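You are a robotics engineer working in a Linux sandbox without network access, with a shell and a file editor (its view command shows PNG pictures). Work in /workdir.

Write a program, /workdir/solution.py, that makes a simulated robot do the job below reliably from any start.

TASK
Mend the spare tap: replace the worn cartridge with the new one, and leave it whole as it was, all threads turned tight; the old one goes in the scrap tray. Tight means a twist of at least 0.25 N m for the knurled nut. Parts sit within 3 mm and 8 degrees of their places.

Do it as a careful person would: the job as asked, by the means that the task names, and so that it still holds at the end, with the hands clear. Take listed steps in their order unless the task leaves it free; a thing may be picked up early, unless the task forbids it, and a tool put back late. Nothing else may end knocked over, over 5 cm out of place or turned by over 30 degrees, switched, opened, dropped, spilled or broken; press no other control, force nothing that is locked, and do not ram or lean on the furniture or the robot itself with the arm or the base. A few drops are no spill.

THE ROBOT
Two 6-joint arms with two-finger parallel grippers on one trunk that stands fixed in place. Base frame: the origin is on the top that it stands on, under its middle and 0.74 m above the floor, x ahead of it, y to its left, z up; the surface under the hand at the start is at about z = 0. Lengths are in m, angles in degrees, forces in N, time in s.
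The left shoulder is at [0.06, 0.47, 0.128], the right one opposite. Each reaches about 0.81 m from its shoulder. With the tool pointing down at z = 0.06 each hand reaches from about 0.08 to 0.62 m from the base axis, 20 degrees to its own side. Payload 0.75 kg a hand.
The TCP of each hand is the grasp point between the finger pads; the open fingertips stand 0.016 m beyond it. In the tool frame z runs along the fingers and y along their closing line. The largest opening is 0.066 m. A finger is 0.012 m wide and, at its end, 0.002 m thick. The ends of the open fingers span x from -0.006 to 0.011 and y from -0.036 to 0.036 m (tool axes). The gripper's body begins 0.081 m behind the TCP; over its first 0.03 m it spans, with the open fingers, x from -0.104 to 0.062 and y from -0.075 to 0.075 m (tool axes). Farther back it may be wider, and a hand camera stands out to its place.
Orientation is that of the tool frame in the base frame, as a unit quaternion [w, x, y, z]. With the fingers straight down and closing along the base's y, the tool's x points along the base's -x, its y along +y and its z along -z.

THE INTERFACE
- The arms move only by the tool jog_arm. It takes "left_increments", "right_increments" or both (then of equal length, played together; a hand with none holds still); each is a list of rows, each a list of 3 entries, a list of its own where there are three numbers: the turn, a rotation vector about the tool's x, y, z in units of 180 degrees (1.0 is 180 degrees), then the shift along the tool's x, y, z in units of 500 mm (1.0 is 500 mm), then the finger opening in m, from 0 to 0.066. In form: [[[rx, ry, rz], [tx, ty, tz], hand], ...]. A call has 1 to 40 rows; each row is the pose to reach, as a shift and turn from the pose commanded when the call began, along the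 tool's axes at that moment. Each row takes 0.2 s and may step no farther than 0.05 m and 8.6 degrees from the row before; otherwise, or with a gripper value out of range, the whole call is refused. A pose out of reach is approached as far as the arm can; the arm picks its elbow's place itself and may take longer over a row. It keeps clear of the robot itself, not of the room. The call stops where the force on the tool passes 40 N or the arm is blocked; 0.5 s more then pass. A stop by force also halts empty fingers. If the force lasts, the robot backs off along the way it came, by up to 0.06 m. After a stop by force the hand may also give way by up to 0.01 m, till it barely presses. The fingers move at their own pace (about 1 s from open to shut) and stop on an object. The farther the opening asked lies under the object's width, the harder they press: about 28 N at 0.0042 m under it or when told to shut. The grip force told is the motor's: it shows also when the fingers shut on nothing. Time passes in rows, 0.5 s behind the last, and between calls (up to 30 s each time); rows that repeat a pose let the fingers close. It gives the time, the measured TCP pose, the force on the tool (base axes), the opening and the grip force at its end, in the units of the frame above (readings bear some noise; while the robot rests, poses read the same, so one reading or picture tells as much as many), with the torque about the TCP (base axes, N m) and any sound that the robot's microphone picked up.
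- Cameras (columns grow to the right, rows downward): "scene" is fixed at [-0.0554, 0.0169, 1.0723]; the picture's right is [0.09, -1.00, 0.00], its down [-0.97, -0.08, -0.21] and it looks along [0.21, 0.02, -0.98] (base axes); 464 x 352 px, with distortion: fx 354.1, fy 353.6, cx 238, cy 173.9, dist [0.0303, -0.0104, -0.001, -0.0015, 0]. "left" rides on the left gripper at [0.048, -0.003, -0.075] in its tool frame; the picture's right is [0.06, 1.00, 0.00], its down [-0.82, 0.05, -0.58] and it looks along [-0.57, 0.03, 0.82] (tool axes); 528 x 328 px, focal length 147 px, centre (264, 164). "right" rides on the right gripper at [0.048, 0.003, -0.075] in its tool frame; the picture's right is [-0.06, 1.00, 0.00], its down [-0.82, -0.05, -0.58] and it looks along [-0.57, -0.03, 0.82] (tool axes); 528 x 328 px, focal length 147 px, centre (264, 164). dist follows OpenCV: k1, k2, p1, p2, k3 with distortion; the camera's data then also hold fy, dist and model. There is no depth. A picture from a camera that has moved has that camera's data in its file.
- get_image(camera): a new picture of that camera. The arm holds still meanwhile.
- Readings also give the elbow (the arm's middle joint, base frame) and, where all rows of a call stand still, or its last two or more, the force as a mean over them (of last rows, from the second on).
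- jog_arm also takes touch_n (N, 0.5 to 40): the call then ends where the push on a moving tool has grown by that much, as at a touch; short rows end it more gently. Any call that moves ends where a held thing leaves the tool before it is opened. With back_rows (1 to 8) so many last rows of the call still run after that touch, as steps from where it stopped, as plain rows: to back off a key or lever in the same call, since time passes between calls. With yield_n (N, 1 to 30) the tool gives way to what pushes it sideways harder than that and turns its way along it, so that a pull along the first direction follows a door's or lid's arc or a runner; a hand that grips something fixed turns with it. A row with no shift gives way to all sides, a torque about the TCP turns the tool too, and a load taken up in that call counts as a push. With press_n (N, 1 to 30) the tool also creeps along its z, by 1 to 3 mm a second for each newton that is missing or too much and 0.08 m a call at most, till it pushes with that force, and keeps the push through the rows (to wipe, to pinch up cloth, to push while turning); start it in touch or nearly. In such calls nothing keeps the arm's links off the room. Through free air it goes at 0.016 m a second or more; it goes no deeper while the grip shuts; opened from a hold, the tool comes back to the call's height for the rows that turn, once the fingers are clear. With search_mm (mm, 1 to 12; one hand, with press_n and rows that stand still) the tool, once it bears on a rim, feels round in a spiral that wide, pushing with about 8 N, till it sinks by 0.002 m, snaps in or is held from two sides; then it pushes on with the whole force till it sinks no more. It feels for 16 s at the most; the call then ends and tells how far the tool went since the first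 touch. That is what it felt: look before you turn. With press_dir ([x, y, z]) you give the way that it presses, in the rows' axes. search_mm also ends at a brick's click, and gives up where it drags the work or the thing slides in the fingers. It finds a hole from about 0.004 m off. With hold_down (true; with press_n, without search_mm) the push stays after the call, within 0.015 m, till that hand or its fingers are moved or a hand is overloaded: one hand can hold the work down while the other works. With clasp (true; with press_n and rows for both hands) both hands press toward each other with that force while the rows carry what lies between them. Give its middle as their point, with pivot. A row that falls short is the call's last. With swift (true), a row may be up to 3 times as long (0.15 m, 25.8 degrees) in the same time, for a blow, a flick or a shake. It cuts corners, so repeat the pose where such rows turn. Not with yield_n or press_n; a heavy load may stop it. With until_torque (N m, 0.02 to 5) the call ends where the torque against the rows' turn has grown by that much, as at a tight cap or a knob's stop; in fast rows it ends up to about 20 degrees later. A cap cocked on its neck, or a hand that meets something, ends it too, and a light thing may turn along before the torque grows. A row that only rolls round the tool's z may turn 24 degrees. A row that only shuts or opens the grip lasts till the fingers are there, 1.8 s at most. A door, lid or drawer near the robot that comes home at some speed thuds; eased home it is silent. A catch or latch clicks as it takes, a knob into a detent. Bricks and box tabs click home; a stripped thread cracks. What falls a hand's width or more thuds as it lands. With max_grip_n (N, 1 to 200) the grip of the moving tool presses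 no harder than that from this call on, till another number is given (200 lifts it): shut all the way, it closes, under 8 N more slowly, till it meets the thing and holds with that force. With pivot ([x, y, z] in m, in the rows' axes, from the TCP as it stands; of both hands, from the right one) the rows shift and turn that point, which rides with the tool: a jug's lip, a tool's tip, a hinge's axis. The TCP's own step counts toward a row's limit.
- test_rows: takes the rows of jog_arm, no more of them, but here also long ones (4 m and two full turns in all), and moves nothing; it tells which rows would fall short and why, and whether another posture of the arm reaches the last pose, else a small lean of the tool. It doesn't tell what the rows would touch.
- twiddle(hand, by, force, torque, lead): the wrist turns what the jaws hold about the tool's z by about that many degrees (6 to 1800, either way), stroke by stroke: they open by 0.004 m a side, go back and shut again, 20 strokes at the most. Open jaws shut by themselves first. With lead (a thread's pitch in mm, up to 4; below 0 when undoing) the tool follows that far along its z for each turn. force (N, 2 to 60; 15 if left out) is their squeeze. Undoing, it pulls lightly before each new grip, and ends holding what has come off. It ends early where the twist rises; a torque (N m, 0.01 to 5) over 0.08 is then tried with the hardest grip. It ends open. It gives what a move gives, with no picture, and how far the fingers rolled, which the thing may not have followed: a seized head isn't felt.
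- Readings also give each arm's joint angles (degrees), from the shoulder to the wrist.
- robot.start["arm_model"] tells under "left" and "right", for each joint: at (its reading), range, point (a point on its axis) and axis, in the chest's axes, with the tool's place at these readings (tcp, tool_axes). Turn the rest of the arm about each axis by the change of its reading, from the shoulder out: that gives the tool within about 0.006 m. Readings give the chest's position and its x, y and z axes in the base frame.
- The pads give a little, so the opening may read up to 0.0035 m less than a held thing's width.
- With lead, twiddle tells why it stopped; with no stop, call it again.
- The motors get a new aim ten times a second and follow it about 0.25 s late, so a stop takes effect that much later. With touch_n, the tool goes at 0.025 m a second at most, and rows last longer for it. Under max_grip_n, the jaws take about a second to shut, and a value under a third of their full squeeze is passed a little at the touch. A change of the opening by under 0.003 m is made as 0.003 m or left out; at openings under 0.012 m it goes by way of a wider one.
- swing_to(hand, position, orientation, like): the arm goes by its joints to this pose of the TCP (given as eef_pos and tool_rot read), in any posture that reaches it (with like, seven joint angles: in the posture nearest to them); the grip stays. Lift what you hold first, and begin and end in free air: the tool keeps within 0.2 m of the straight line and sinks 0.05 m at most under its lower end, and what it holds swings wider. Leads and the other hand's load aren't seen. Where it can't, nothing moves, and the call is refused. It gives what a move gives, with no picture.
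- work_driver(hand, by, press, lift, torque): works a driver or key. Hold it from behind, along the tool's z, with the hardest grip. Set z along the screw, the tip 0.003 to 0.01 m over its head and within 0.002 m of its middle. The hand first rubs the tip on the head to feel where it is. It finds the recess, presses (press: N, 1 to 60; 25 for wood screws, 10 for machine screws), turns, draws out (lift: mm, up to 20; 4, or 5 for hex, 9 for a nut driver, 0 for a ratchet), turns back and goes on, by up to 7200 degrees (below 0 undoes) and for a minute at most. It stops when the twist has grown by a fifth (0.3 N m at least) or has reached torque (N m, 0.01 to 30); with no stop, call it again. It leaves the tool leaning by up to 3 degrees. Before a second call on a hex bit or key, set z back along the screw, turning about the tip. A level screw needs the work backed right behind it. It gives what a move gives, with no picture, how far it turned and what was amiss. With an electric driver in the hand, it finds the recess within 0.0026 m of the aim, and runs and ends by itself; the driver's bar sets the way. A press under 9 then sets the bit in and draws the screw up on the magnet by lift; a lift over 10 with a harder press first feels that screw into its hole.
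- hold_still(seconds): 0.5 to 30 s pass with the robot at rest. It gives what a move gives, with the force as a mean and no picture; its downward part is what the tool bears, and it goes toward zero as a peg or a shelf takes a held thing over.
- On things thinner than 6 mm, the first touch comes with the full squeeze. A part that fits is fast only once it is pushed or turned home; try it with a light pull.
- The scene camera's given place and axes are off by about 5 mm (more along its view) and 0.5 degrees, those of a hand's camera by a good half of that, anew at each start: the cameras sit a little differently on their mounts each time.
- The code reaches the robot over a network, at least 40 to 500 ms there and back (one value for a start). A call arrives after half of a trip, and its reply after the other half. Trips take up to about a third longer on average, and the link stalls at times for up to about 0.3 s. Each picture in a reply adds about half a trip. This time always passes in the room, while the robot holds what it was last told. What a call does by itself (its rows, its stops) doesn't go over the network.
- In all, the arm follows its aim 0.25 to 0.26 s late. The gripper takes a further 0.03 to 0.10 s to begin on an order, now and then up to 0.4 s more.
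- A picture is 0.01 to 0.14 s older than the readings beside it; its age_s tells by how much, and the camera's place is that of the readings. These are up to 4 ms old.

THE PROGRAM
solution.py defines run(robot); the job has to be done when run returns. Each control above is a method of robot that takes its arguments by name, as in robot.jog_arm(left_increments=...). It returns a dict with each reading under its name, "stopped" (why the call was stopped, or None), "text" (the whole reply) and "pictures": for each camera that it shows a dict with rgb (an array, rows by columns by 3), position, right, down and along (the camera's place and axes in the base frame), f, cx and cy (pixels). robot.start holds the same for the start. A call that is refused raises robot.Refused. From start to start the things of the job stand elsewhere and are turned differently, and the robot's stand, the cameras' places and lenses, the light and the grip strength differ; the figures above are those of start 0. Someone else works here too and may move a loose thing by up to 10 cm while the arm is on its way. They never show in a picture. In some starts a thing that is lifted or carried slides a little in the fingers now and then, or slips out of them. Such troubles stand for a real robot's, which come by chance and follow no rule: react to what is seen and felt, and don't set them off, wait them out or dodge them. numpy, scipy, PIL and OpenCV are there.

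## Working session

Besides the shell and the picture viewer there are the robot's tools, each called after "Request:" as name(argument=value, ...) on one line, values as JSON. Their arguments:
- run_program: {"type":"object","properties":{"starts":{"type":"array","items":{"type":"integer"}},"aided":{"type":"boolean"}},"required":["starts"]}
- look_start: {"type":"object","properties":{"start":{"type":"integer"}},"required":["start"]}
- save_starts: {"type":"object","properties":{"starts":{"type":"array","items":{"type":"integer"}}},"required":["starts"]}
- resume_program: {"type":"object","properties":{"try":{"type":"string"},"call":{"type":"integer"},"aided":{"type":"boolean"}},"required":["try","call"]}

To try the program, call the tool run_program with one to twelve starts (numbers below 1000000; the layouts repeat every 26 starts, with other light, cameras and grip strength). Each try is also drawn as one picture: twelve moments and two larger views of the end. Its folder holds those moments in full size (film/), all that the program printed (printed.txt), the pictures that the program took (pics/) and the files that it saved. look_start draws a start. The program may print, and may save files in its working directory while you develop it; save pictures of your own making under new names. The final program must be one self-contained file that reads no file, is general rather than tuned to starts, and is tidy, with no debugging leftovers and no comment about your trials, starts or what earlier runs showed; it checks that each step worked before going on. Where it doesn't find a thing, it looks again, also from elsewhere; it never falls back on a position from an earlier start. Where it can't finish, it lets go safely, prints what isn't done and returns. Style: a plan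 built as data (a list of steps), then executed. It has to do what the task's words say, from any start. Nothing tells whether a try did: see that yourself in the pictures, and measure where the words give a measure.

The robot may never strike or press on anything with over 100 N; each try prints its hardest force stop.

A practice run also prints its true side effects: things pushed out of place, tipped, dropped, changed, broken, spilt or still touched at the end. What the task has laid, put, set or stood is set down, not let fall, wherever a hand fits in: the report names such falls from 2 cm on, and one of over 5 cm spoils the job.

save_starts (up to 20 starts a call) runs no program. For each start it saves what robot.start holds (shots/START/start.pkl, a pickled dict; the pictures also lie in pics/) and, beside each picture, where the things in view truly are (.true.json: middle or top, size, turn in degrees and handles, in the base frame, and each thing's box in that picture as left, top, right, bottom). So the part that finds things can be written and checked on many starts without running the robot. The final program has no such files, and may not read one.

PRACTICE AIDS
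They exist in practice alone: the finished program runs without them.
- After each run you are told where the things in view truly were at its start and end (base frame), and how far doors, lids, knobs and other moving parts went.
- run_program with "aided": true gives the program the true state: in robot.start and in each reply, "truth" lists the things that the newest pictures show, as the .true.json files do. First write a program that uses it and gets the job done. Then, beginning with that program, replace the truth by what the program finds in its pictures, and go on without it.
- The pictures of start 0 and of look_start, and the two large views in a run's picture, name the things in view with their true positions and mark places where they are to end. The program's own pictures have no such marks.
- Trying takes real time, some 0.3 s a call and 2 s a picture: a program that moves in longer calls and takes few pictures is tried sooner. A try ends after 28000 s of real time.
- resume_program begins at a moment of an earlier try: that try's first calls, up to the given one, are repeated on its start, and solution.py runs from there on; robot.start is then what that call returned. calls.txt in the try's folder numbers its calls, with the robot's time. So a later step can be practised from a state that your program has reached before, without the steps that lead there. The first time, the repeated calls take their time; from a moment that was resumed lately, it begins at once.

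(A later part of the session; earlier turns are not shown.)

```bash
cd /workdir; ./lg 030_start50 tap,nut 192 213; echo; ./lg 030_start57 tap,ring 92 131; echo;  ./lg 030_start61 tap,ring 100 131
```

```text
 #192 232s r [257.7 -36.1 162.9] yaw 5.4 lean [-0.3 -0.1] F [2.2, 6.7, 0.8] Tz 0.02 w 65.5 g 0.1
 #193 233s r [258.6 -37.3 160.8] yaw 5.3 lean [-0.5 0.0] F [2.9, 5.8, 1.7] Tz 0.01 w 65.5 g 0.1
 #194 234s r [259.8 -37.0 159.7] yaw 5.3 lean [-0.7 0.1] F [2.7, 5.0, 0.9] Tz 0.0 w 65.5 g 0.1
 #195 235s r [259.7 -37.0 156.9] yaw 5.3 lean [-0.7 0.1] F [2.5, 4.6, 1.3] Tz -0.02 w 65.5 g 0.1
 #196 236s r [259.5 -37.9 154.2] yaw 5.3 lean [-0.5 0.0] F [2.3, 4.7, 0.7] Tz -0.02 w 65.5 g 0.1
 #197 237s r [258.7 -36.8 153.2] yaw 5.3 lean [-1.0 -0.1] F [0.5, 2.2, 0.5] Tz 0.0 w 65.5 g 0.0
 #198 237s r [258.8 -36.1 151.7] yaw 5.3 lean [-1.2 -0.2] F [2.0, 3.6, 1.5] Tz -0.01 w 65.5 g 0.2
 #199 238s r [258.8 -37.0 149.1] yaw 5.3 lean [-1.1 -0.4] F [2.3, 3.6, 2.0] Tz -0.01 w 65.5 g 0.0
 #200 239s r [258.3 -37.9 146.3] yaw 5.3 lean [-0.9 -0.3] F [2.0, 4.1, 0.8] Tz -0.02 w 65.5 g 0.1
 #201 241s r [257.5 -37.5 145.1] yaw 5.3 lean [-1.0 -0.5] F [2.6, 4.7, 0.9] Tz 0.01 w 46.2 g 31.4
 #202 look tap [225, -41, 67] y-80.0 t0; nut [254, -36, 141] y-26.0 t0
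 fit_held 0.53 [256.4 -37.4 127.4] yaw 5.3 lean [0.1 0.1]
 #203 242s r [257.5 -37.6 147.9] yaw 5.3 lean [-1.0 -0.5] F [1.8, 5.0, -6.6] Tz -0.02 w 46.2 g 31.7
 #204 242s r [256.8 -39.5 154.1] yaw 5.4 lean [-0.3 -0.8] F [-1.9, -1.3, -3.9] Tz 0.01 w 46.2 g 32.1
 #205 243s r [257.6 -38.5 162.1] yaw 5.4 lean [-0.5 -0.7] F [-0.7, -2.8, -3.6] Tz 0.02 w 46.2 g 31.6
 #206 244s r [257.7 -38.1 168.2] yaw 5.5 lean [-0.4 -0.7] F [-1.9, -1.6, -2.9] Tz -0.02 w 46.2 g 32.2
 #207 246s r [257.0 -39.0 245.4] yaw 5.4 lean [-1.8 -0.0] F [-2.7, -5.4, -3.9] Tz 0.01 w 46.2 g 31.7
 #208 249s r [341.3 -306.1 236.0] yaw -0.4 lean [-1.4 -1.2] F [3.9, 2.0, 1.1] Tz 0.0 w 46.2 g 31.5
 #209 250s r [340.5 -309.8 74.3] yaw 0.0 lean [-1.7 0.5] F [-0.4, 0.3, 0.5] Tz -0.03 w 46.2 g 32.0
 #210 251s r [340.4 -309.4 61.8] yaw -0.1 lean [-1.2 0.0] F [0.5, 0.3, 0.7] Tz -0.01 w 46.2 g 32.1
 #211 252s r [340.6 -309.4 49.9] yaw -0.1 lean [-1.0 0.0] F [0.0, -0.3, 1.7] Tz -0.03 w 46.2 g 0.2
 #212 253s r [340.9 -309.1 45.3] yaw 0.4 lean [-0.9 -0.2] F [0.9, 0.3, 1.7] Tz 0.02 w 7.0 g 0.0 ['stopped in row 1 (right hand): the held thing left the tool; the commanded pose is now the measured one']
 #213 254s r [340.8 -308.9 45.2] yaw 0.4 lean [-1.0 -0.2] F [1.0, 1.2, 0.3] Tz -0.02 w 65.9 g 0.0
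!! TROUBLE the knurled nut has left the fingers
Traceback (most recent call last):
 File "solution.py", line 1032, in run
 step.action(job, *step.arguments); break
 ~~~~~~~~~~~^^^^^^^^^^^^^^^^^^^^^^
 File "solution.py", line 784, in take_off
 self.park(arm)
 ~~~~~~~~~^^^^^
 File "solution.py", line 773, in park
 spot = self.table.spot(arm, part, self.tap, parked)
 File "solution.py", line 382, in spot
 spots = TABLE[handy & self.room(part, tap, parked, margin)]
 ~~~~~~~~~^^^^^^^^^^^^^^^^^^^^^^^^^^^
 File "solution.py", line 368, in room
 ahead, aside = (np.add([.016, .027], part.width / 2 + margin) / CELL).astype(int)
 ^^^^^^^^^^
AttributeError: 'NoneType' object has no attribute 'width'


 #92 95s l [434.1 338.8 31.8] yaw -0.5 lean [0.8 0.0] F [1.3, 0.9, 1.4] Tz -0.03 w 52.1 g 32.7
 #93 95s l [433.9 338.7 29.3] yaw -0.5 lean [0.8 0.0] F [-0.2, -0.1, 4.5] Tz 0.0 w 52.0 g 32.6
 #94 96s l [434.8 338.9 28.2] yaw 0.2 lean [0.4 0.3] F [-1.9, -0.3, 9.0] Tz 0.1 w 52.1 g 32.6
 #95 97s l [434.9 338.9 28.1] yaw 0.2 lean [0.4 0.4] F [0.8, -1.8, 10.1] Tz 0.08 w 52.0 g 32.8
 #96 98s l [434.9 338.9 28.0] yaw 0.2 lean [0.4 0.4] F [2.0, -0.7, 7.3] Tz 0.04 w 52.0 g 33.2
 #97 98s l [434.9 338.9 28.1] yaw 0.2 lean [0.4 0.4] F [1.2, -1.5, 5.1] Tz 0.02 w 52.0 g 33.2
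 #98 100s l [433.5 339.6 28.0] yaw -0.2 lean [0.2 -0.1] F [-0.8, -0.5, -0.2] Tz -0.02 w 66.0 g 0.1
 #99 100s l [430.2 340.9 27.8] yaw -0.4 lean [-0.2 -1.0] F [0.4, -0.1, -1.2] Tz 0.01 w 66.0 g 0.1
 #100 101s l [430.9 340.9 31.7] yaw -0.3 lean [-0.4 -1.4] F [0.8, -0.4, -4.1] Tz -0.01 w 66.0 g 0.1
 #101 102s l [432.9 340.2 37.6] yaw -0.1 lean [-0.4 -1.4] F [-0.2, -0.1, -2.7] Tz -0.02 w 66.0 g 0.1
 #102 103s l [433.1 340.3 44.9] yaw -0.1 lean [-0.4 -1.4] F [-0.1, 0.0, -1.6] Tz -0.05 w 66.0 g 0.0
 #103 104s l [433.6 340.2 51.4] yaw -0.0 lean [-0.5 -1.4] F [0.4, -0.2, -2.2] Tz -0.01 w 66.0 g 0.0
 #104 104s l [433.8 340.2 59.0] yaw -0.0 lean [-0.5 -1.4] F [-0.1, -0.2, -2.7] Tz 0.03 w 66.0 g 0.0
 #105 105s l [433.8 340.1 65.4] yaw -0.1 lean [-0.5 -1.4] F [1.2, -0.6, -2.3] Tz -0.01 w 66.0 g 0.1
 #106 106s l [434.1 338.2 79.4] yaw 0.0 lean [0.1 0.2] F [0.5, -0.7, -2.3] Tz -0.01 w 66.0 g 0.0
 #107 look tap [201, 19, 67] y-80.0 t0
 fit_part 0.72 [428.8 341.0 -0.9] yaw 0.0 lean [-0.4 -2.9]
== step 4 at call 107: take off the limiter ring
 #108 111s l [236.1 33.7 245.3] yaw 7.2 lean [0.0 1.3] F [-2.3, 5.6, -2.7] Tz -0.02 w 66.0 g 0.0
 #109 112s l [237.3 29.9 231.6] yaw 7.6 lean [0.2 0.4] F [0.2, -1.0, 1.6] Tz 0.03 w 66.0 g 0.1
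 #110 look tap [201, 19, 67] y-80.0 t0; ring [230, 25, 152] y-80.0 t0
 fit_tap 0.85 [238.9 31.2 4.0] yaw 7.6 lean [0.1 0.2] top [238.3 31.4 154.0] armlean [-2.1 1.0]
 #111 113s l [239.8 29.2 213.6] yaw 7.6 lean [-0.2 -0.2] F [0.9, -3.8, 2.1] Tz -0.01 w 37.1 g 0.0
 #112 114s l [240.9 30.6 196.4] yaw 7.7 lean [-1.0 -0.5] F [2.3, -6.9, 1.0] Tz 0.0 w 37.1 g 0.1
 #113 115s l [240.7 30.6 187.0] yaw 7.7 lean [-0.3 -0.3] F [3.1, -6.1, 1.4] Tz 0.0 w 37.1 g 0.0
 #114 116s l [240.6 31.6 183.9] yaw 7.7 lean [-0.4 -0.3] F [2.4, -6.8, 1.8] Tz -0.02 w 37.1 g 0.1
 #115 116s l [240.1 32.3 180.9] yaw 7.6 lean [-0.4 -0.2] F [2.5, -6.7, 1.5] Tz 0.0 w 37.1 g 0.0
 #116 117s l [240.4 31.7 179.0] yaw 7.6 lean [-0.2 -0.2] F [0.6, -5.7, 1.5] Tz 0.01 w 37.1 g 0.1
 #117 118s l [240.3 31.8 177.2] yaw 7.6 lean [-0.1 -0.2] F [2.2, -7.0, 1.8] Tz -0.02 w 37.1 g 0.1
 #118 119s l [240.3 31.8 174.8] yaw 7.6 lean [-0.1 -0.2] F [2.3, -5.4, 0.7] Tz 0.0 w 37.1 g 0.1
 #119 120s l [241.5 32.1 171.6] yaw 7.6 lean [0.1 -0.2] F [1.6, -5.5, 1.1] Tz 0.0 w 37.1 g 0.1
 #120 120s l [241.5 32.2 168.1] yaw 7.6 lean [0.1 -0.2] F [1.8, -5.3, 1.3] Tz 0.0 w 37.1 g 0.1
 #121 121s l [241.1 31.9 168.0] yaw 7.6 lean [0.1 -0.2] F [2.2, -3.7, 1.1] Tz -0.01 w 37.1 g 0.1
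 #122 122s l [241.3 31.8 168.1] yaw 7.6 lean [0.2 -0.2] F [1.7, -3.1, 4.8] Tz -0.03 w 37.2 g 0.7
 #123 123s l [241.2 32.0 168.2] yaw 7.6 lean [0.6 0.1] F [1.4, -1.6, 4.7] Tz 0.02 w 37.1 g 0.1
 #124 123s l [241.2 32.0 168.2] yaw 7.6 lean [0.8 0.1] F [2.6, -4.2, 8.5] Tz 0.01 w 37.1 g 0.5
 #125 124s l [241.3 32.2 168.2] yaw 7.7 lean [1.0 -0.4] F [1.8, -1.9, 3.7] Tz 0.0 w 36.9 g 0.1
 #126 125s l [241.1 31.8 168.3] yaw 7.7 lean [1.1 -0.4] F [2.4, -3.4, 2.4] Tz 0.01 w 27.2 g 33.0
 #127 look tap [201, 19, 67] y-80.0 t0; ring [230, 25, 152] y-79.0 t0
 fit_held 0.65 [237.4 31.4 150.7] yaw 7.4 lean [-0.4 -0.6]
 #128 126s l [241.1 31.7 171.7] yaw 7.7 lean [1.0 -0.4] F [1.6, -1.4, -4.2] Tz 0.02 w 27.2 g 33.1
 #129 127s l [240.7 33.3 178.2] yaw 7.7 lean [0.5 -0.5] F [-0.8, 1.9, -2.1] Tz 0.02 w 30.7 g 0.7
 #130 128s l [242.3 28.8 180.9] yaw 7.6 lean [1.6 0.0] F [1.0, -1.9, 0.4] Tz 0.01 w 14.8 g 32.8 ['stopped in row 1 (left hand): the held thing left the tool; the commanded pose is now the measured one']
 #131 129s l [241.8 29.9 181.4] yaw 7.6 lean [1.3 -0.1] F [0.1, -1.6, 0.9] Tz -0.02 w 47.8 g 0.0
!! TROUBLE the limiter ring has left the fingers
Traceback (most recent call last):
 File "solution.py", line 1032, in run
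 step.action(job, *step.arguments); break
 ~~~~~~~~~~~^^^^^^^^^^^^^^^^^^^^^^
 File "solution.py", line 784, in take_off
 self.park(arm)
 ~~~~~~~~~^^^^^
 File "solution.py", line 773, in park
 spot = self.table.spot(arm, part, self.tap, parked)
 File "solution.py", line 382, in spot
 spots = TABLE[handy & self.room(part, tap, parked, margin)]
 ~~~~~~~~~^^^^^^^^^^^^^^^^^^^^^^^^^^^
 File "solution.py", line 368, in room
 ahead, aside = (np.add([.016, .027], part.width / 2 + margin) / CELL).astype(int)
 ^^^^^^^^^^
AttributeError: 'NoneType' object has no attribute 'width'


 #100 96s r [300.9 -192.9 40.4] yaw 0.2 lean [0.6 -1.4] F [0.1, 0.4, -2.0] Tz -0.01 w 66.1 g 0.1
 #101 96s r [301.0 -192.8 47.8] yaw 0.2 lean [0.6 -1.4] F [0.4, 0.3, -3.1] Tz 0.0 w 66.1 g 0.1
 #102 97s r [301.3 -192.6 54.9] yaw 0.2 lean [0.6 -1.4] F [-0.1, 0.4, -2.5] Tz -0.01 w 66.1 g 0.1
 #103 98s r [301.8 -191.8 61.9] yaw 0.2 lean [0.6 -1.4] F [0.3, -0.5, -2.7] Tz 0.0 w 66.1 g 0.0
 #104 99s r [302.1 -191.7 68.8] yaw 0.2 lean [0.6 -1.4] F [0.1, -0.5, -2.2] Tz -0.03 w 66.1 g 0.1
 #105 100s r [303.0 -190.8 82.8] yaw 0.4 lean [-0.9 -0.1] F [1.6, 1.1, -1.8] Tz 0.0 w 66.1 g 0.0
 #106 look tap [199, -35, 67] y-100.0 t0
 fit_part 0.80 [300.4 -189.6 0.6] yaw -0.0 lean [-1.1 0.7]
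== step 4 at call 106: take off the limiter ring
 #107 103s r [225.6 -47.5 245.8] yaw -10.5 lean [-0.4 0.7] F [-2.1, -5.5, -2.8] Tz 0.0 w 66.1 g 0.0
 #108 104s r [227.5 -42.5 231.1] yaw -11.1 lean [-0.4 0.7] F [0.8, 0.9, 2.3] Tz 0.0 w 66.1 g 0.1
 #109 look tap [199, -35, 67] y-100.0 t0; ring [228, -40, 152] y-100.0 t0
 fit_tap 0.85 [227.5 -43.7 0.0] yaw -10.6 lean [-0.1 0.1] top [227.3 -43.9 150.0] armlean [-0.8 -3.1]
 #110 105s r [229.0 -42.0 219.9] yaw -10.5 lean [0.0 -0.1] F [0.7, 0.1, 1.6] Tz 0.0 w 37.0 g 0.2
 #111 106s r [230.5 -43.5 202.1] yaw -10.6 lean [0.7 -0.5] F [1.4, 2.8, 2.1] Tz -0.01 w 37.0 g 0.2
 #112 106s r [231.1 -43.9 186.3] yaw -10.8 lean [0.8 -0.3] F [1.5, 5.9, 1.7] Tz 0.03 w 37.0 g 0.0
 #113 107s r [231.3 -43.6 177.8] yaw -10.9 lean [0.8 -0.3] F [3.2, 6.3, 1.5] Tz 0.01 w 37.0 g 0.0
 #114 108s r [230.6 -43.7 173.9] yaw -10.6 lean [0.7 -0.5] F [3.7, 6.3, 1.0] Tz 0.01 w 37.0 g 0.0
 #115 109s r [230.0 -44.6 169.9] yaw -10.7 lean [0.7 -0.5] F [2.8, 6.0, 1.3] Tz -0.01 w 37.0 g 0.0
 #116 110s r [228.7 -44.4 168.1] yaw -10.5 lean [0.7 -0.5] F [2.3, 6.4, 1.9] Tz 0.01 w 37.0 g 0.0
 #117 110s r [229.0 -43.6 167.0] yaw -10.4 lean [0.3 -0.2] F [1.9, 5.0, 0.7] Tz -0.01 w 37.0 g 0.0
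 #118 111s r [228.8 -43.8 165.6] yaw -10.4 lean [0.1 -0.2] F [1.5, 3.5, 3.4] Tz -0.04 w 37.2 g 0.7
 #119 112s r [228.5 -44.2 165.5] yaw -10.6 lean [0.1 0.0] F [1.3, 4.6, 4.7] Tz 0.02 w 37.0 g 0.0
 #120 113s r [228.5 -44.2 165.5] yaw -10.7 lean [0.1 0.0] F [1.3, 3.3, 6.6] Tz 0.01 w 36.7 g 0.1
 #121 114s r [228.5 -44.2 165.5] yaw -10.7 lean [0.0 0.0] F [1.9, 5.7, 6.6] Tz -0.05 w 36.7 g 0.0
 #122 114s r [228.5 -44.3 165.5] yaw -10.7 lean [0.0 0.1] F [2.3, 4.7, 4.0] Tz 0.03 w 36.7 g 0.0
 #123 116s r [228.8 -44.3 165.6] yaw -10.7 lean [0.0 0.1] F [1.5, 5.2, 0.0] Tz -0.04 w 27.2 g 32.9
 #124 look tap [199, -35, 67] y-100.0 t0; ring [228, -40, 152] y-100.0 t0
 fit_held 0.66 [227.1 -44.2 148.1] yaw -10.6 lean [-0.4 -0.9]
 #125 116s r [228.7 -44.4 169.7] yaw -10.5 lean [0.1 0.1] F [1.7, 3.0, -3.8] Tz -0.02 w 27.2 g 33.2
 #126 117s r [228.6 -44.5 175.0] yaw -10.6 lean [0.3 0.1] F [-0.1, 4.7, -0.7] Tz -0.05 w 27.2 g 32.5
 #127 118s r [228.9 -47.4 183.2] yaw -10.6 lean [0.9 -0.1] F [-1.5, -2.6, -2.1] Tz 0.01 w 27.2 g 33.0
 #128 120s r [229.8 -46.5 241.8] yaw -10.6 lean [-0.6 0.7] F [-1.9, -4.6, -2.6] Tz -0.04 w 27.2 g 32.6
 #129 123s r [409.2 -302.4 238.6] yaw -0.3 lean [-0.7 -0.4] F [-5.2, -1.7, -2.5] Tz -0.02 w 27.2 g 33.2
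 #130 125s r [416.8 -301.9 70.7] yaw 0.0 lean [-0.3 0.7] F [0.6, -0.2, 1.5] Tz -0.02 w 0.0 g 25.6 ['heard: thud', 'stopped in row 6 (right hand): the held thing left the tool; the commanded pose is now the measured one']
 #131 126s r [416.9 -301.9 70.6] yaw 0.0 lean [-0.3 0.7] F [-0.4, 0.2, 0.6] Tz 0.01 w 47.6 g 0.0
!! TROUBLE the limiter ring has left the fingers
Traceback (most recent call last):
 File "solution.py", line 1032, in run
 step.action(job, *step.arguments); break
 ~~~~~~~~~~~^^^^^^^^^^^^^^^^^^^^^^
 File "solution.py", line 784, in take_off
 self.park(arm)
 ~~~~~~~~~^^^^^
 File "solution.py", line 773, in park
 spot = self.table.spot(arm, part, self.tap, parked)
 File "solution.py", line 382, in spot
 spots = TABLE[handy & self.room(part, tap, parked, margin)]
 ~~~~~~~~~^^^^^^^^^^^^^^^^^^^^^^^^^^^
 File "solution.py", line 368, in room
 ahead, aside = (np.add([.016, .027], part.width / 2 + margin) / CELL).astype(int)
 ^^^^^^^^^^
AttributeError: 'NoneType' object has no attribute 'width'
```

```bash
cd /workdir; ./lg 030_start52 tap,cover 596 640 | cut -c1-200; echo; ./lg 030_start58 tap,cover 578 620 | cut -c1-200
```

```text
 #596 749s r [255.9 -47.0 165.4] yaw -16.1 lean [0.2 -0.7] F [1.7, 3.5, 8.1] Tz 0.05 w 27.2 g 32.7
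 #597 look tap [225, -34, 67] y-106.0 t0; cover [256, -268, 24] y-88.0 t0
 #598 750s r [255.9 -47.0 165.4] yaw -16.1 lean [0.0 -0.7] F [1.8, 2.9, 2.2] Tz 0.0 w 27.2 g 33.2
 #599 751s r [256.3 -47.3 164.7] yaw -16.1 lean [0.2 -0.5] F [2.1, 4.1, 1.0] Tz 0.03 w 48.2 g 0.1
 #600 752s r [255.0 -48.1 165.4] yaw -16.0 lean [0.5 -0.7] F [0.5, -0.5, -1.4] Tz 0.0 w 48.5 g 0.7
 #601 753s r [254.7 -48.5 173.4] yaw -15.9 lean [0.7 -0.8] F [-1.0, -1.6, -2.4] Tz 0.03 w 48.2 g 0.0
 #602 755s r [255.5 -48.4 233.2] yaw -16.1 lean [-0.5 -0.2] F [-2.6, -5.3, -3.2] Tz -0.01 w 48.2 g 0.1
== step 14 at call 602: put on the dome cover
 #603 look tap [225, -34, 67] y-106.0 t0; cover [256, -268, 24] y-88.0 t0
 fit_tap 0.87 [254.2 -46.3 0.1] yaw -16.5 lean [0.1 0.1] top [254.0 -46.1 150.1] armlean [-0.6 -2.7]
 #604 758s r [258.6 -267.8 159.2] yaw -0.3 lean [-0.5 -0.2] F [2.4, 3.0, 1.0] Tz 0.03 w 66.0 g 0.0
 #605 759s r [258.2 -269.8 126.3] yaw 0.0 lean [-0.7 0.3] F [0.1, 0.1, 1.5] Tz 0.0 w 66.0 g 0.0
 #606 look tap [225, -34, 67] y-106.0 t0; cover [256, -268, 24] y-88.0 t0
 fit_part 0.45 [251.9 -268.2 4.5] yaw -0.0 lean [-0.0 -1.4]
 #607 760s r [255.2 -268.2 124.8] yaw 0.0 lean [-0.2 0.3] F [0.4, -0.8, 2.3] Tz -0.03 w 66.0 g 0.0
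 #608 761s r [253.9 -270.1 88.5] yaw 0.1 lean [0.2 -0.1] F [1.1, 0.6, 1.1] Tz 0.0 w 66.0 g 0.1
 #609 look tap [225, -34, 67] y-106.0 t0; cover [256, -268, 24] y-88.0 t0
 fit_part 0.44 [250.3 -270.1 3.8] yaw -0.0 lean [0.3 -3.0]
 #610 762s r [253.7 -270.4 75.7] yaw 0.1 lean [0.2 -0.1] F [0.3, 1.1, 1.1] Tz 0.01 w 66.0 g 0.0
 #611 763s r [252.6 -268.8 64.8] yaw -0.0 lean [-0.0 -0.2] F [1.0, 0.4, 1.1] Tz 0.03 w 66.0 g 0.0
 #612 764s r [252.7 -269.1 53.7] yaw -0.0 lean [-0.0 0.2] F [0.0, 0.3, 2.1] Tz -0.02 w 66.0 g 0.1
 #613 765s r [252.8 -269.3 50.3] yaw 0.0 lean [-0.0 0.3] F [0.8, 1.0, 1.8] Tz -0.03 w 66.0 g 0.0
 #614 765s r [251.7 -270.4 47.1] yaw -0.0 lean [0.1 0.2] F [0.8, 0.0, 2.1] Tz -0.04 w 66.0 g 0.0
 #615 766s r [252.4 -270.0 43.9] yaw 0.1 lean [0.1 0.2] F [0.0, 0.5, 1.6] Tz -0.03 w 66.0 g 0.1
 #616 767s r [253.3 -270.1 41.7] yaw 0.1 lean [0.1 0.5] F [1.2, -0.1, 1.8] Tz -0.01 w 66.0 g 0.1
 #617 768s r [253.6 -270.6 38.5] yaw -0.0 lean [0.2 0.5] F [1.0, 1.2, 1.8] Tz -0.01 w 66.0 g 0.0
 #618 769s r [252.6 -270.3 36.9] yaw 0.1 lean [0.3 0.3] F [0.3, -0.8, 0.8] Tz 0.01 w 66.0 g 0.0
 #619 770s r [253.2 -269.9 34.9] yaw -0.0 lean [0.3 0.4] F [0.6, -0.2, 1.4] Tz 0.05 w 66.0 g 0.0
 #620 772s r [252.8 -269.0 34.1] yaw -0.0 lean [0.1 0.2] F [0.3, 0.4, 3.2] Tz -0.03 w 52.0 g 33.1
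 #621 look tap [225, -34, 67] y-106.0 t0; cover [256, -267, 24] y-88.0 t0
 fit_held 0.61 [254.0 -269.3 0.1] yaw -0.0 lean [0.2 -0.1]
 #622 774s r [248.1 -273.0 75.6] yaw -0.1 lean [1.3 -1.2] F [0.3, 0.3, -2.4] Tz 0.05 w 52.0 g 33.2
 #623 777s r [255.8 -48.3 246.8] yaw -16.2 lean [-0.3 1.2] F [-2.2, -5.5, -3.0] Tz 0.04 w 52.0 g 33.2
 #624 778s r [257.7 -44.1 233.1] yaw -16.6 lean [-0.2 0.5] F [0.6, 1.8, 2.5] Tz 0.01 w 52.0 g 32.6
 #625 look tap [225, -34, 67] y-106.0 t0; cover [260, -41, 222] y-107.0 t2
 fit_held 0.61 [258.8 -43.8 198.4] yaw -16.6 lean [-0.9 0.2]
 fit_tap 0.89 [254.1 -46.1 0.1] yaw -16.6 lean [-0.0 0.1] top [253.8 -46.2 150.1] armlean [-0.6 -2.6]
 #626 779s r [257.2 -44.7 212.5] yaw -16.8 lean [0.8 -0.1] F [1.9, 4.3, 0.6] Tz 0.0 w 52.0 g 32.7
 #627 780s r [256.9 -45.3 197.0] yaw -16.8 lean [1.3 -0.3] F [3.1, 6.2, 0.7] Tz -0.01 w 52.0 g 32.8
 #628 780s r [255.8 -46.0 193.4] yaw -16.2 lean [1.2 -0.5] F [3.1, 7.1, 1.0] Tz -0.03 w 52.0 g 32.5
 #629 781s r [255.6 -47.3 190.8] yaw -16.2 lean [1.4 -0.5] F [2.5, 6.4, 1.5] Tz -0.02 w 52.0 g 33.3
 #630 782s r [256.8 -47.3 188.3] yaw -16.7 lean [1.4 -0.3] F [3.1, 5.4, 0.7] Tz 0.03 w 52.0 g 33.5
 #631 783s r [256.5 -46.9 183.0] yaw -16.7 lean [1.3 -0.3] F [2.9, 6.7, 1.0] Tz -0.01 w 52.0 g 32.9
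 #632 784s r [256.5 -47.0 182.5] yaw -16.6 lean [1.1 -0.3] F [2.8, 6.2, 1.5] Tz -0.02 w 52.0 g 33.4
 #633 785s r [256.5 -47.2 182.6] yaw -16.2 lean [0.8 -0.2] F [2.4, 5.7, 4.4] Tz -0.02 w 52.0 g 33.4
 #634 786s r [256.5 -47.4 182.6] yaw -16.2 lean [0.4 0.1] F [2.6, 4.3, 5.7] Tz 0.03 w 52.0 g 32.8
 #635 look tap [225, -34, 67] y-106.0 t0; cover [259, -44, 172] y-106.0 t1
 #636 795s r [258.9 -49.2 171.2] yaw -18.2 lean [-0.7 1.0] F [-0.6, -1.0, 1.1] Tz 0.0 w 52.0 g 33.1 {'press_n': 8.0, 'search_mm': 4} ['the right tool went since the first touch: [0.0024, -0.0015, -0.0
 #637 look tap [225, -34, 67] y-106.0 t0; cover [262, -46, 161] y-107.0 t22
!! TROUBLE the dome cover does not go on
 #638 797s r [256.8 -49.2 239.7] yaw -16.7 lean [0.4 0.3] F [-2.7, -5.5, -2.8] Tz -0.04 w 52.0 g 32.7
 #639 798s r [256.7 -44.7 231.6] yaw -16.4 lean [-0.5 0.3] F [1.3, 1.8, 1.3] Tz -0.01 w 52.0 g 33.1
 #640 look tap [225, -34, 67] y-106.0 t0; cover [260, -42, 221] y-106.0 t23
 fit_held 0.30 [253.2 -42.2 201.6] yaw -16.5 lean [-0.8 -0.5]
 fit_tap 0.86 [253.9 -46.0 -0.1] yaw -16.6 lean [0.1 -0.2] top [254.4 -45.8 149.9] armlean [-0.6 -2.6]

 #578 look tap [168, -1, 67] y-97.0 t0; cover [263, -326, 24] y-93.0 t0
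 fit_part 0.75 [263.0 -324.6 0.1] yaw -0.0 lean [1.0 0.1]
 #579 788s r [267.5 -324.2 79.4] yaw -0.2 lean [0.1 0.2] F [0.7, 0.2, 2.1] Tz 0.03 w 66.0 g 0.1
 #580 789s r [266.3 -325.2 67.8] yaw -0.2 lean [0.1 0.1] F [0.1, -0.4, 1.5] Tz 0.03 w 66.0 g 0.2
 #581 790s r [266.2 -323.8 56.4] yaw 0.1 lean [-0.3 -0.0] F [0.3, -0.6, 2.3] Tz 0.02 w 66.0 g 0.0
 #582 792s r [265.0 -324.5 48.4] yaw 0.1 lean [-0.0 0.2] F [0.8, -0.1, 1.7] Tz -0.03 w 66.0 g 0.1
 #583 792s r [265.4 -324.1 44.8] yaw 0.1 lean [-0.0 0.2] F [0.1, 0.4, 1.8] Tz 0.03 w 66.0 g 0.1
 #584 793s r [265.9 -323.8 41.8] yaw 0.1 lean [-0.0 0.2] F [0.5, 1.1, 2.3] Tz -0.01 w 66.0 g 0.1
 #585 794s r [265.6 -324.4 38.9] yaw 0.1 lean [-0.0 0.2] F [-0.4, 0.3, 0.9] Tz 0.01 w 66.0 g 0.0
 #586 795s r [266.0 -325.7 34.8] yaw -0.5 lean [0.5 -0.1] F [0.0, 0.1, 1.2] Tz 0.03 w 66.0 g 0.1
 #587 796s r [265.7 -325.2 33.3] yaw -0.1 lean [0.4 0.2] F [0.3, -0.1, 1.3] Tz 0.02 w 66.0 g 0.0
 #588 797s r [265.7 -324.6 31.3] yaw 0.0 lean [0.4 0.2] F [1.2, 0.2, 1.6] Tz 0.03 w 66.0 g 0.1
 #589 799s r [264.7 -323.8 31.3] yaw 0.1 lean [0.1 -0.0] F [0.0, -0.1, 2.9] Tz -0.01 w 52.0 g 32.4
 #590 look tap [168, -1, 67] y-97.0 t0; cover [263, -327, 24] y-93.0 t0
 fit_held 0.52 [264.8 -324.8 -0.6] yaw 0.1 lean [1.2 2.3]
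 #591 802s r [260.9 -325.9 73.4] yaw 0.3 lean [0.8 -1.2] F [1.0, 0.3, -2.3] Tz 0.02 w 52.0 g 32.6
 #592 806s r [193.4 -1.8 244.8] yaw -3.5 lean [0.2 1.1] F [-1.8, -5.6, -2.9] Tz -0.03 w 52.0 g 32.4
 #593 807s r [194.6 1.2 224.1] yaw -3.8 lean [0.8 -0.1] F [0.8, 4.8, 1.3] Tz -0.02 w 52.0 g 32.5
 #594 look tap [168, -1, 67] y-97.0 t0; cover [197, -3, 212] y-97.0 t1
 fit_held 0.41 [190.0 1.2 193.1] yaw -3.9 lean [0.5 -2.5]
 fit_tap 0.88 [192.4 -0.5 -1.7] yaw -3.8 lean [0.1 -0.3] top [193.2 -0.4 148.3] armlean [-1.0 0.3]
 #595 808s r [195.9 1.3 205.2] yaw -3.8 lean [1.1 -0.3] F [1.9, 8.1, 1.5] Tz 0.0 w 52.0 g 33.0
 #596 809s r [195.6 0.3 195.4] yaw -3.8 lean [0.2 -0.2] F [0.6, 6.3, 0.7] Tz 0.01 w 52.0 g 32.9
 #597 810s r [195.3 -0.6 192.4] yaw -3.8 lean [0.2 -0.2] F [2.1, 6.8, 2.0] Tz 0.0 w 52.0 g 32.8
 #598 811s r [194.6 -0.4 190.9] yaw -3.8 lean [0.1 -0.6] F [1.0, 3.6, -0.2] Tz -0.04 w 52.0 g 32.9
 #599 812s r [194.6 -0.8 189.3] yaw -3.8 lean [0.2 -0.7] F [1.7, 7.0, 0.5] Tz -0.01 w 52.0 g 33.2
 #600 813s r [194.7 -0.8 187.9] yaw -3.6 lean [0.2 -0.7] F [1.1, 6.2, 1.4] Tz 0.01 w 52.0 g 32.8
 #601 814s r [194.6 -1.2 183.7] yaw -3.6 lean [0.3 -0.7] F [1.9, 5.0, 1.4] Tz -0.03 w 52.0 g 32.5
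 #602 815s r [195.3 -1.2 179.8] yaw -3.6 lean [0.2 -0.7] F [3.3, 5.9, 1.7] Tz -0.03 w 52.0 g 32.7
 #603 816s r [195.5 -0.6 178.6] yaw -3.6 lean [0.1 -0.6] F [2.4, 6.9, 1.7] Tz 0.02 w 52.0 g 32.5
 #604 817s r [195.8 -0.9 177.8] yaw -3.6 lean [0.1 -0.7] F [1.2, 5.0, -2.1] Tz 0.01 w 52.0 g 32.6
 #605 818s r [195.6 -0.9 176.0] yaw -3.8 lean [-0.1 -0.8] F [3.8, 8.4, 2.8] Tz -0.01 w 52.0 g 32.5
 #606 819s r [196.1 -1.0 173.3] yaw -4.0 lean [-0.2 -1.1] F [3.8, 8.6, 1.8] Tz 0.0 w 52.0 g 32.5
 #607 820s r [195.9 -1.0 170.9] yaw -4.1 lean [-0.2 -1.2] F [4.5, 9.0, 3.0] Tz 0.01 w 52.0 g 32.5
 #608 821s r [196.1 -1.1 168.0] yaw -4.1 lean [-0.2 -1.2] F [3.1, 8.0, 2.8] Tz -0.02 w 52.0 g 32.8
 #609 822s r [196.0 -1.3 166.2] yaw -4.1 lean [-0.5 -1.2] F [3.9, 10.1, 2.3] Tz 0.0 w 52.0 g 33.1
 #610 823s r [196.0 -1.4 165.0] yaw -4.1 lean [-0.5 -1.2] F [3.4, 8.9, 2.5] Tz 0.0 w 52.0 g 32.7
 #611 824s r [195.8 -1.4 161.8] yaw -4.3 lean [-0.5 -1.2] F [3.6, 8.1, 2.0] Tz 0.04 w 52.0 g 33.4
 #612 825s r [195.7 -1.2 158.8] yaw -4.3 lean [-0.5 -1.2] F [3.0, 8.4, 3.3] Tz 0.0 w 52.0 g 32.5
 #613 826s r [195.9 -1.1 152.8] yaw -4.3 lean [-0.8 -1.2] F [3.7, 7.9, 2.0] Tz -0.02 w 52.0 g 32.9
 #614 827s r [196.0 -1.2 152.2] yaw -4.4 lean [-1.0 -1.2] F [5.0, 7.6, 4.2] Tz 0.0 w 52.0 g 32.4
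 #615 828s r [196.1 -1.2 152.1] yaw -4.4 lean [-1.0 -1.2] F [3.8, 4.2, 4.6] Tz -0.02 w 52.0 g 32.5
 #616 829s r [196.1 -1.1 151.7] yaw -4.4 lean [-1.2 -1.2] F [2.5, 3.5, 7.7] Tz 0.01 w 52.0 g 32.6
 #617 look tap [168, -1, 67] y-97.0 t0; cover [197, -5, 140] y-98.0 t3
 #618 846s r [196.0 0.7 150.7] yaw -5.3 lean [-0.6 -1.4] F [-3.0, -16.8, 13.0] Tz 0.0 w 52.0 g 32.9 {'press_n': 8.0, 'search_mm': 4} ['the right tool went since the first touch: [-0.0001, 0.0018, -0.0
 #619 look tap [168, -1, 67] y-97.0 t0; cover [197, -3, 140] y-99.0 t0
!! TROUBLE the dome cover does not go on
 #620 848s r [193.3 2.7 231.5] yaw -4.1 lean [-0.5 -0.1] F [-1.3, -5.2, -3.2] Tz -0.01 w 52.0 g 33.1
```

```bash
cd /workdir; ./lg 030_start53 tap,new 318 372 | cut -c1-200
```

```text
 #318 347s r [173.7 -251.3 69.0] yaw 62.7 lean [1.0 -0.4] F [0.3, 0.0, -2.7] Tz 0.0 w 38.5 g 0.1
 #319 348s r [174.4 -249.9 75.0] yaw 62.7 lean [0.9 -0.5] F [0.4, 0.1, -2.2] Tz -0.03 w 38.5 g 0.1
 #320 348s r [173.9 -250.4 82.5] yaw 62.7 lean [0.9 -0.5] F [0.7, 0.4, -3.3] Tz 0.0 w 38.5 g 0.1
 #321 349s r [173.7 -250.5 88.8] yaw 62.7 lean [0.9 -0.5] F [-0.2, 0.1, -3.6] Tz -0.02 w 38.5 g 0.1
 #322 350s r [174.6 -249.5 95.1] yaw 62.7 lean [0.8 -0.6] F [0.4, 0.7, -3.0] Tz -0.02 w 38.5 g 0.1
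 #323 351s r [174.5 -250.0 110.4] yaw 62.3 lean [-0.0 -0.0] F [0.1, 0.3, -2.0] Tz 0.01 w 38.5 g 0.1
 #324 look tap [207, -63, 67] y-106.0 t0; new [129, 138, 41] y-76.0 t0
 #325 354s r [300.4 -388.6 292.7] yaw 0.4 lean [-0.5 0.2] F [-1.9, -0.7, -2.7] Tz -0.02 w 38.5 g 0.1
 #326 355s r [301.2 -389.1 286.6] yaw -0.2 lean [-0.4 0.2] F [0.9, -0.2, 2.4] Tz 0.01 w 38.5 g 0.1
== step 9 at call 326: fit the new cartridge
 #327 359s l [242.1 -30.6 232.1] yaw -102.9 lean [23.0 -5.4] F [-2.6, 4.0, -1.8] Tz 0.06 w 66.0 g 0.0
 #328 359s l [240.8 -34.6 222.9] yaw -103.0 lean [24.0 -5.9] F [2.2, -5.4, 2.3] Tz 0.01 w 66.0 g 0.0
 #329 look tap [207, -63, 67] y-106.0 t0; new [129, 138, 41] y-76.0 t0
 fit_tap 0.33 [237.7 -86.9 4.7] yaw -22.6 lean [4.8 -2.3] top [243.6 -74.4 154.1] armlean [0.0 0.0]
 #330 look tap [207, -63, 67] y-106.0 t0; new [129, 138, 41] y-76.0 t0
 fit_tap 0.30 [239.0 -92.7 -3.4] yaw -22.5 lean [4.8 -1.3] top [242.3 -80.1 146.0] armlean [0.0 0.0]
 #331 361s l [239.7 -31.3 254.7] yaw -103.0 lean [23.9 -5.8] F [-0.7, 0.3, -0.9] Tz -0.04 w 66.0 g 0.0
 #332 362s l [240.9 -33.2 251.0] yaw -102.8 lean [24.5 -5.5] F [3.9, -7.0, 3.0] Tz -0.01 w 66.0 g 0.0
 #333 look tap [207, -63, 67] y-106.0 t0; new [129, 138, 41] y-76.0 t0
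 fit_tap 0.51 [259.6 -42.8 -0.0] yaw -18.0 lean [-6.2 4.7] top [247.4 -59.0 148.6] armlean [0.0 0.0]
 #334 367s l [219.1 200.5 285.1] yaw -0.3 lean [1.2 -6.8] F [1.9, -4.1, 2.0] Tz -0.02 w 66.0 g 0.0
 #335 368s l [217.7 202.8 275.8] yaw 0.0 lean [0.5 -8.0] F [0.7, -0.6, 2.2] Tz 0.04 w 66.0 g 0.0
 #336 look tap [207, -63, 67] y-106.0 t0; new [129, 138, 41] y-76.0 t0
 #337 370s l [138.4 139.7 236.3] yaw -29.6 lean [-0.8 -0.6] F [-0.7, 2.7, -0.6] Tz 0.01 w 66.0 g 0.1
 #338 371s l [140.2 135.0 129.2] yaw -30.3 lean [0.7 0.6] F [0.6, -1.5, 1.5] Tz -0.01 w 66.0 g 0.1
 #339 look tap [207, -63, 67] y-106.0 t0; new [129, 138, 41] y-76.0 t0
 fit_part 0.51 [144.6 133.8 1.8] yaw 6.1 lean [0.6 0.4]
 rib_of 0.20 [144.6 133.8 1.8] yaw 12.6 lean [0.0 0.0]
 #340 373s l [143.3 135.6 122.1] yaw -77.2 lean [23.5 5.4] F [0.2, -3.6, -0.8] Tz -0.02 w 66.0 g 0.2
 #341 374s l [143.3 135.5 116.7] yaw -77.7 lean [24.6 5.3] F [1.4, -3.2, 0.7] Tz 0.01 w 66.0 g 0.0
 #342 look tap [207, -63, 67] y-106.0 t0; new [129, 138, 41] y-76.0 t0
 fit_part 0.50 [140.6 131.4 1.6] yaw 13.9 lean [0.4 0.3]
 #343 375s l [142.3 134.3 107.5] yaw -77.3 lean [24.9 5.7] F [0.4, -0.1, 0.4] Tz 0.01 w 30.0 g 0.0
 #344 376s l [141.1 133.2 99.5] yaw -77.4 lean [24.9 5.6] F [0.6, -0.8, 2.1] Tz 0.03 w 30.0 g 0.1
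 #345 377s l [140.0 133.2 90.7] yaw -77.1 lean [24.3 5.5] F [-0.4, -0.5, 0.5] Tz 0.02 w 30.0 g 0.0
 #346 378s l [139.9 132.6 87.7] yaw -77.4 lean [24.4 5.4] F [0.2, -0.2, 1.8] Tz 0.07 w 30.0 g 0.1
 #347 378s l [139.9 132.1 84.6] yaw -77.3 lean [24.3 5.5] F [-0.5, -0.3, 1.7] Tz 0.05 w 30.0 g 0.0
 #348 379s l [139.9 132.5 81.4] yaw -77.5 lean [24.4 5.4] F [0.0, -0.1, 1.8] Tz 0.04 w 30.0 g 0.0
 #349 380s l [139.7 133.2 78.0] yaw -77.4 lean [24.4 5.5] F [0.8, 0.2, 1.5] Tz 0.01 w 30.0 g 0.0
 #350 381s l [139.9 133.2 76.2] yaw -77.5 lean [24.2 5.5] F [0.6, -0.8, 1.2] Tz 0.03 w 30.0 g 0.1
 #351 382s l [140.3 133.6 75.0] yaw -77.5 lean [24.4 5.7] F [-0.6, -0.8, 1.7] Tz 0.01 w 30.0 g 0.0
 #352 383s l [141.4 133.5 74.3] yaw -77.4 lean [24.1 6.0] F [0.7, 0.7, 4.3] Tz 0.03 w 7.8 g 33.0
 #353 384s l [141.1 137.4 112.1] yaw -77.7 lean [22.7 5.6] F [-0.2, 0.0, -2.9] Tz 0.01 w 7.8 g 32.8
 #354 387s l [240.5 -68.2 247.6] yaw -107.9 lean [23.7 -7.3] F [-2.2, 6.1, -3.2] Tz 0.01 w 7.8 g 32.7
 #355 388s l [241.3 -71.4 216.8] yaw -107.7 lean [22.9 -7.7] F [4.6, -9.2, 3.1] Tz 0.03 w 7.8 g 33.3
 #356 look tap [207, -63, 67] y-106.0 t0; new [235, -65, 191] y-104.0 t3
 fit_held 0.52 [241.1 -68.8 143.0] yaw -17.8 lean [-1.7 -0.4]
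 fit_tap 0.57 [241.4 -73.9 1.8] yaw -17.3 lean [0.5 0.4] top [240.4 -72.7 151.8] armlean [-6.2 4.7]
 #357 389s l [240.7 -69.3 213.9] yaw -107.7 lean [22.9 -7.7] F [4.5, -10.7, 1.9] Tz 0.0 w 7.8 g 32.9
 #358 390s l [240.2 -68.7 211.4] yaw -107.9 lean [22.5 -7.9] F [3.9, -9.2, 3.8] Tz 0.0 w 7.8 g 32.6
 #359 390s l [239.7 -68.9 210.1] yaw -108.0 lean [22.7 -7.9] F [4.1, -9.5, 2.9] Tz 0.01 w 7.8 g 32.8
 #360 391s l [238.3 -68.6 207.7] yaw -108.0 lean [22.4 -8.3] F [0.6, -2.5, -2.5] Tz 0.01 w 7.8 g 32.7
 #361 392s l [238.5 -69.1 208.1] yaw -107.9 lean [22.7 -8.1] F [3.2, -7.5, 2.4] Tz 0.0 w 7.8 g 33.1
 #362 393s l [240.0 -68.7 204.5] yaw -107.7 lean [22.4 -7.7] F [3.3, -8.2, 3.2] Tz -0.03 w 7.8 g 32.8
 #363 394s l [239.7 -68.3 198.3] yaw -107.8 lean [22.1 -7.9] F [2.8, -9.7, 2.2] Tz -0.01 w 7.8 g 32.9
 #364 395s l [239.6 -67.9 196.9] yaw -107.8 lean [22.3 -7.7] F [4.0, -9.3, 2.6] Tz -0.01 w 7.8 g 33.0
 #365 395s l [239.5 -67.6 196.9] yaw -107.7 lean [22.6 -7.6] F [3.6, -8.9, 4.1] Tz 0.03 w 7.8 g 32.8
 #366 396s l [239.6 -68.0 196.9] yaw -107.7 lean [22.9 -7.6] F [3.7, -6.3, 4.6] Tz -0.01 w 7.8 g 32.7
 #367 397s l [239.5 -67.8 196.9] yaw -107.6 lean [23.1 -7.4] F [2.8, -5.7, 6.8] Tz 0.0 w 7.8 g 32.6
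 #368 look tap [207, -63, 67] y-106.0 t0; new [234, -62, 171] y-104.0 t2
 #369 414s l [240.1 -66.5 193.2] yaw -107.6 lean [25.8 -7.0] F [1.9, -8.8, 12.7] Tz -0.01 w 7.8 g 32.9 {'press_n': 8.0, 'search_mm': 4} ['the left tool went since the first touch: [0.0011, 0.001, -0.0
 #370 look tap [207, -63, 67] y-106.0 t0; new [236, -61, 170] y-104.0 t3
!! TROUBLE the new cartridge does not go in
 #371 415s l [242.8 -62.3 227.5] yaw -107.3 lean [21.4 -6.8] F [-2.3, 7.9, -3.7] Tz -0.04 w 7.8 g 33.5
 #372 416s l [241.1 -69.8 224.1] yaw -108.0 lean [23.4 -7.4] F [2.5, -5.2, 1.9] Tz 0.01 w 7.8 g 32.9
```

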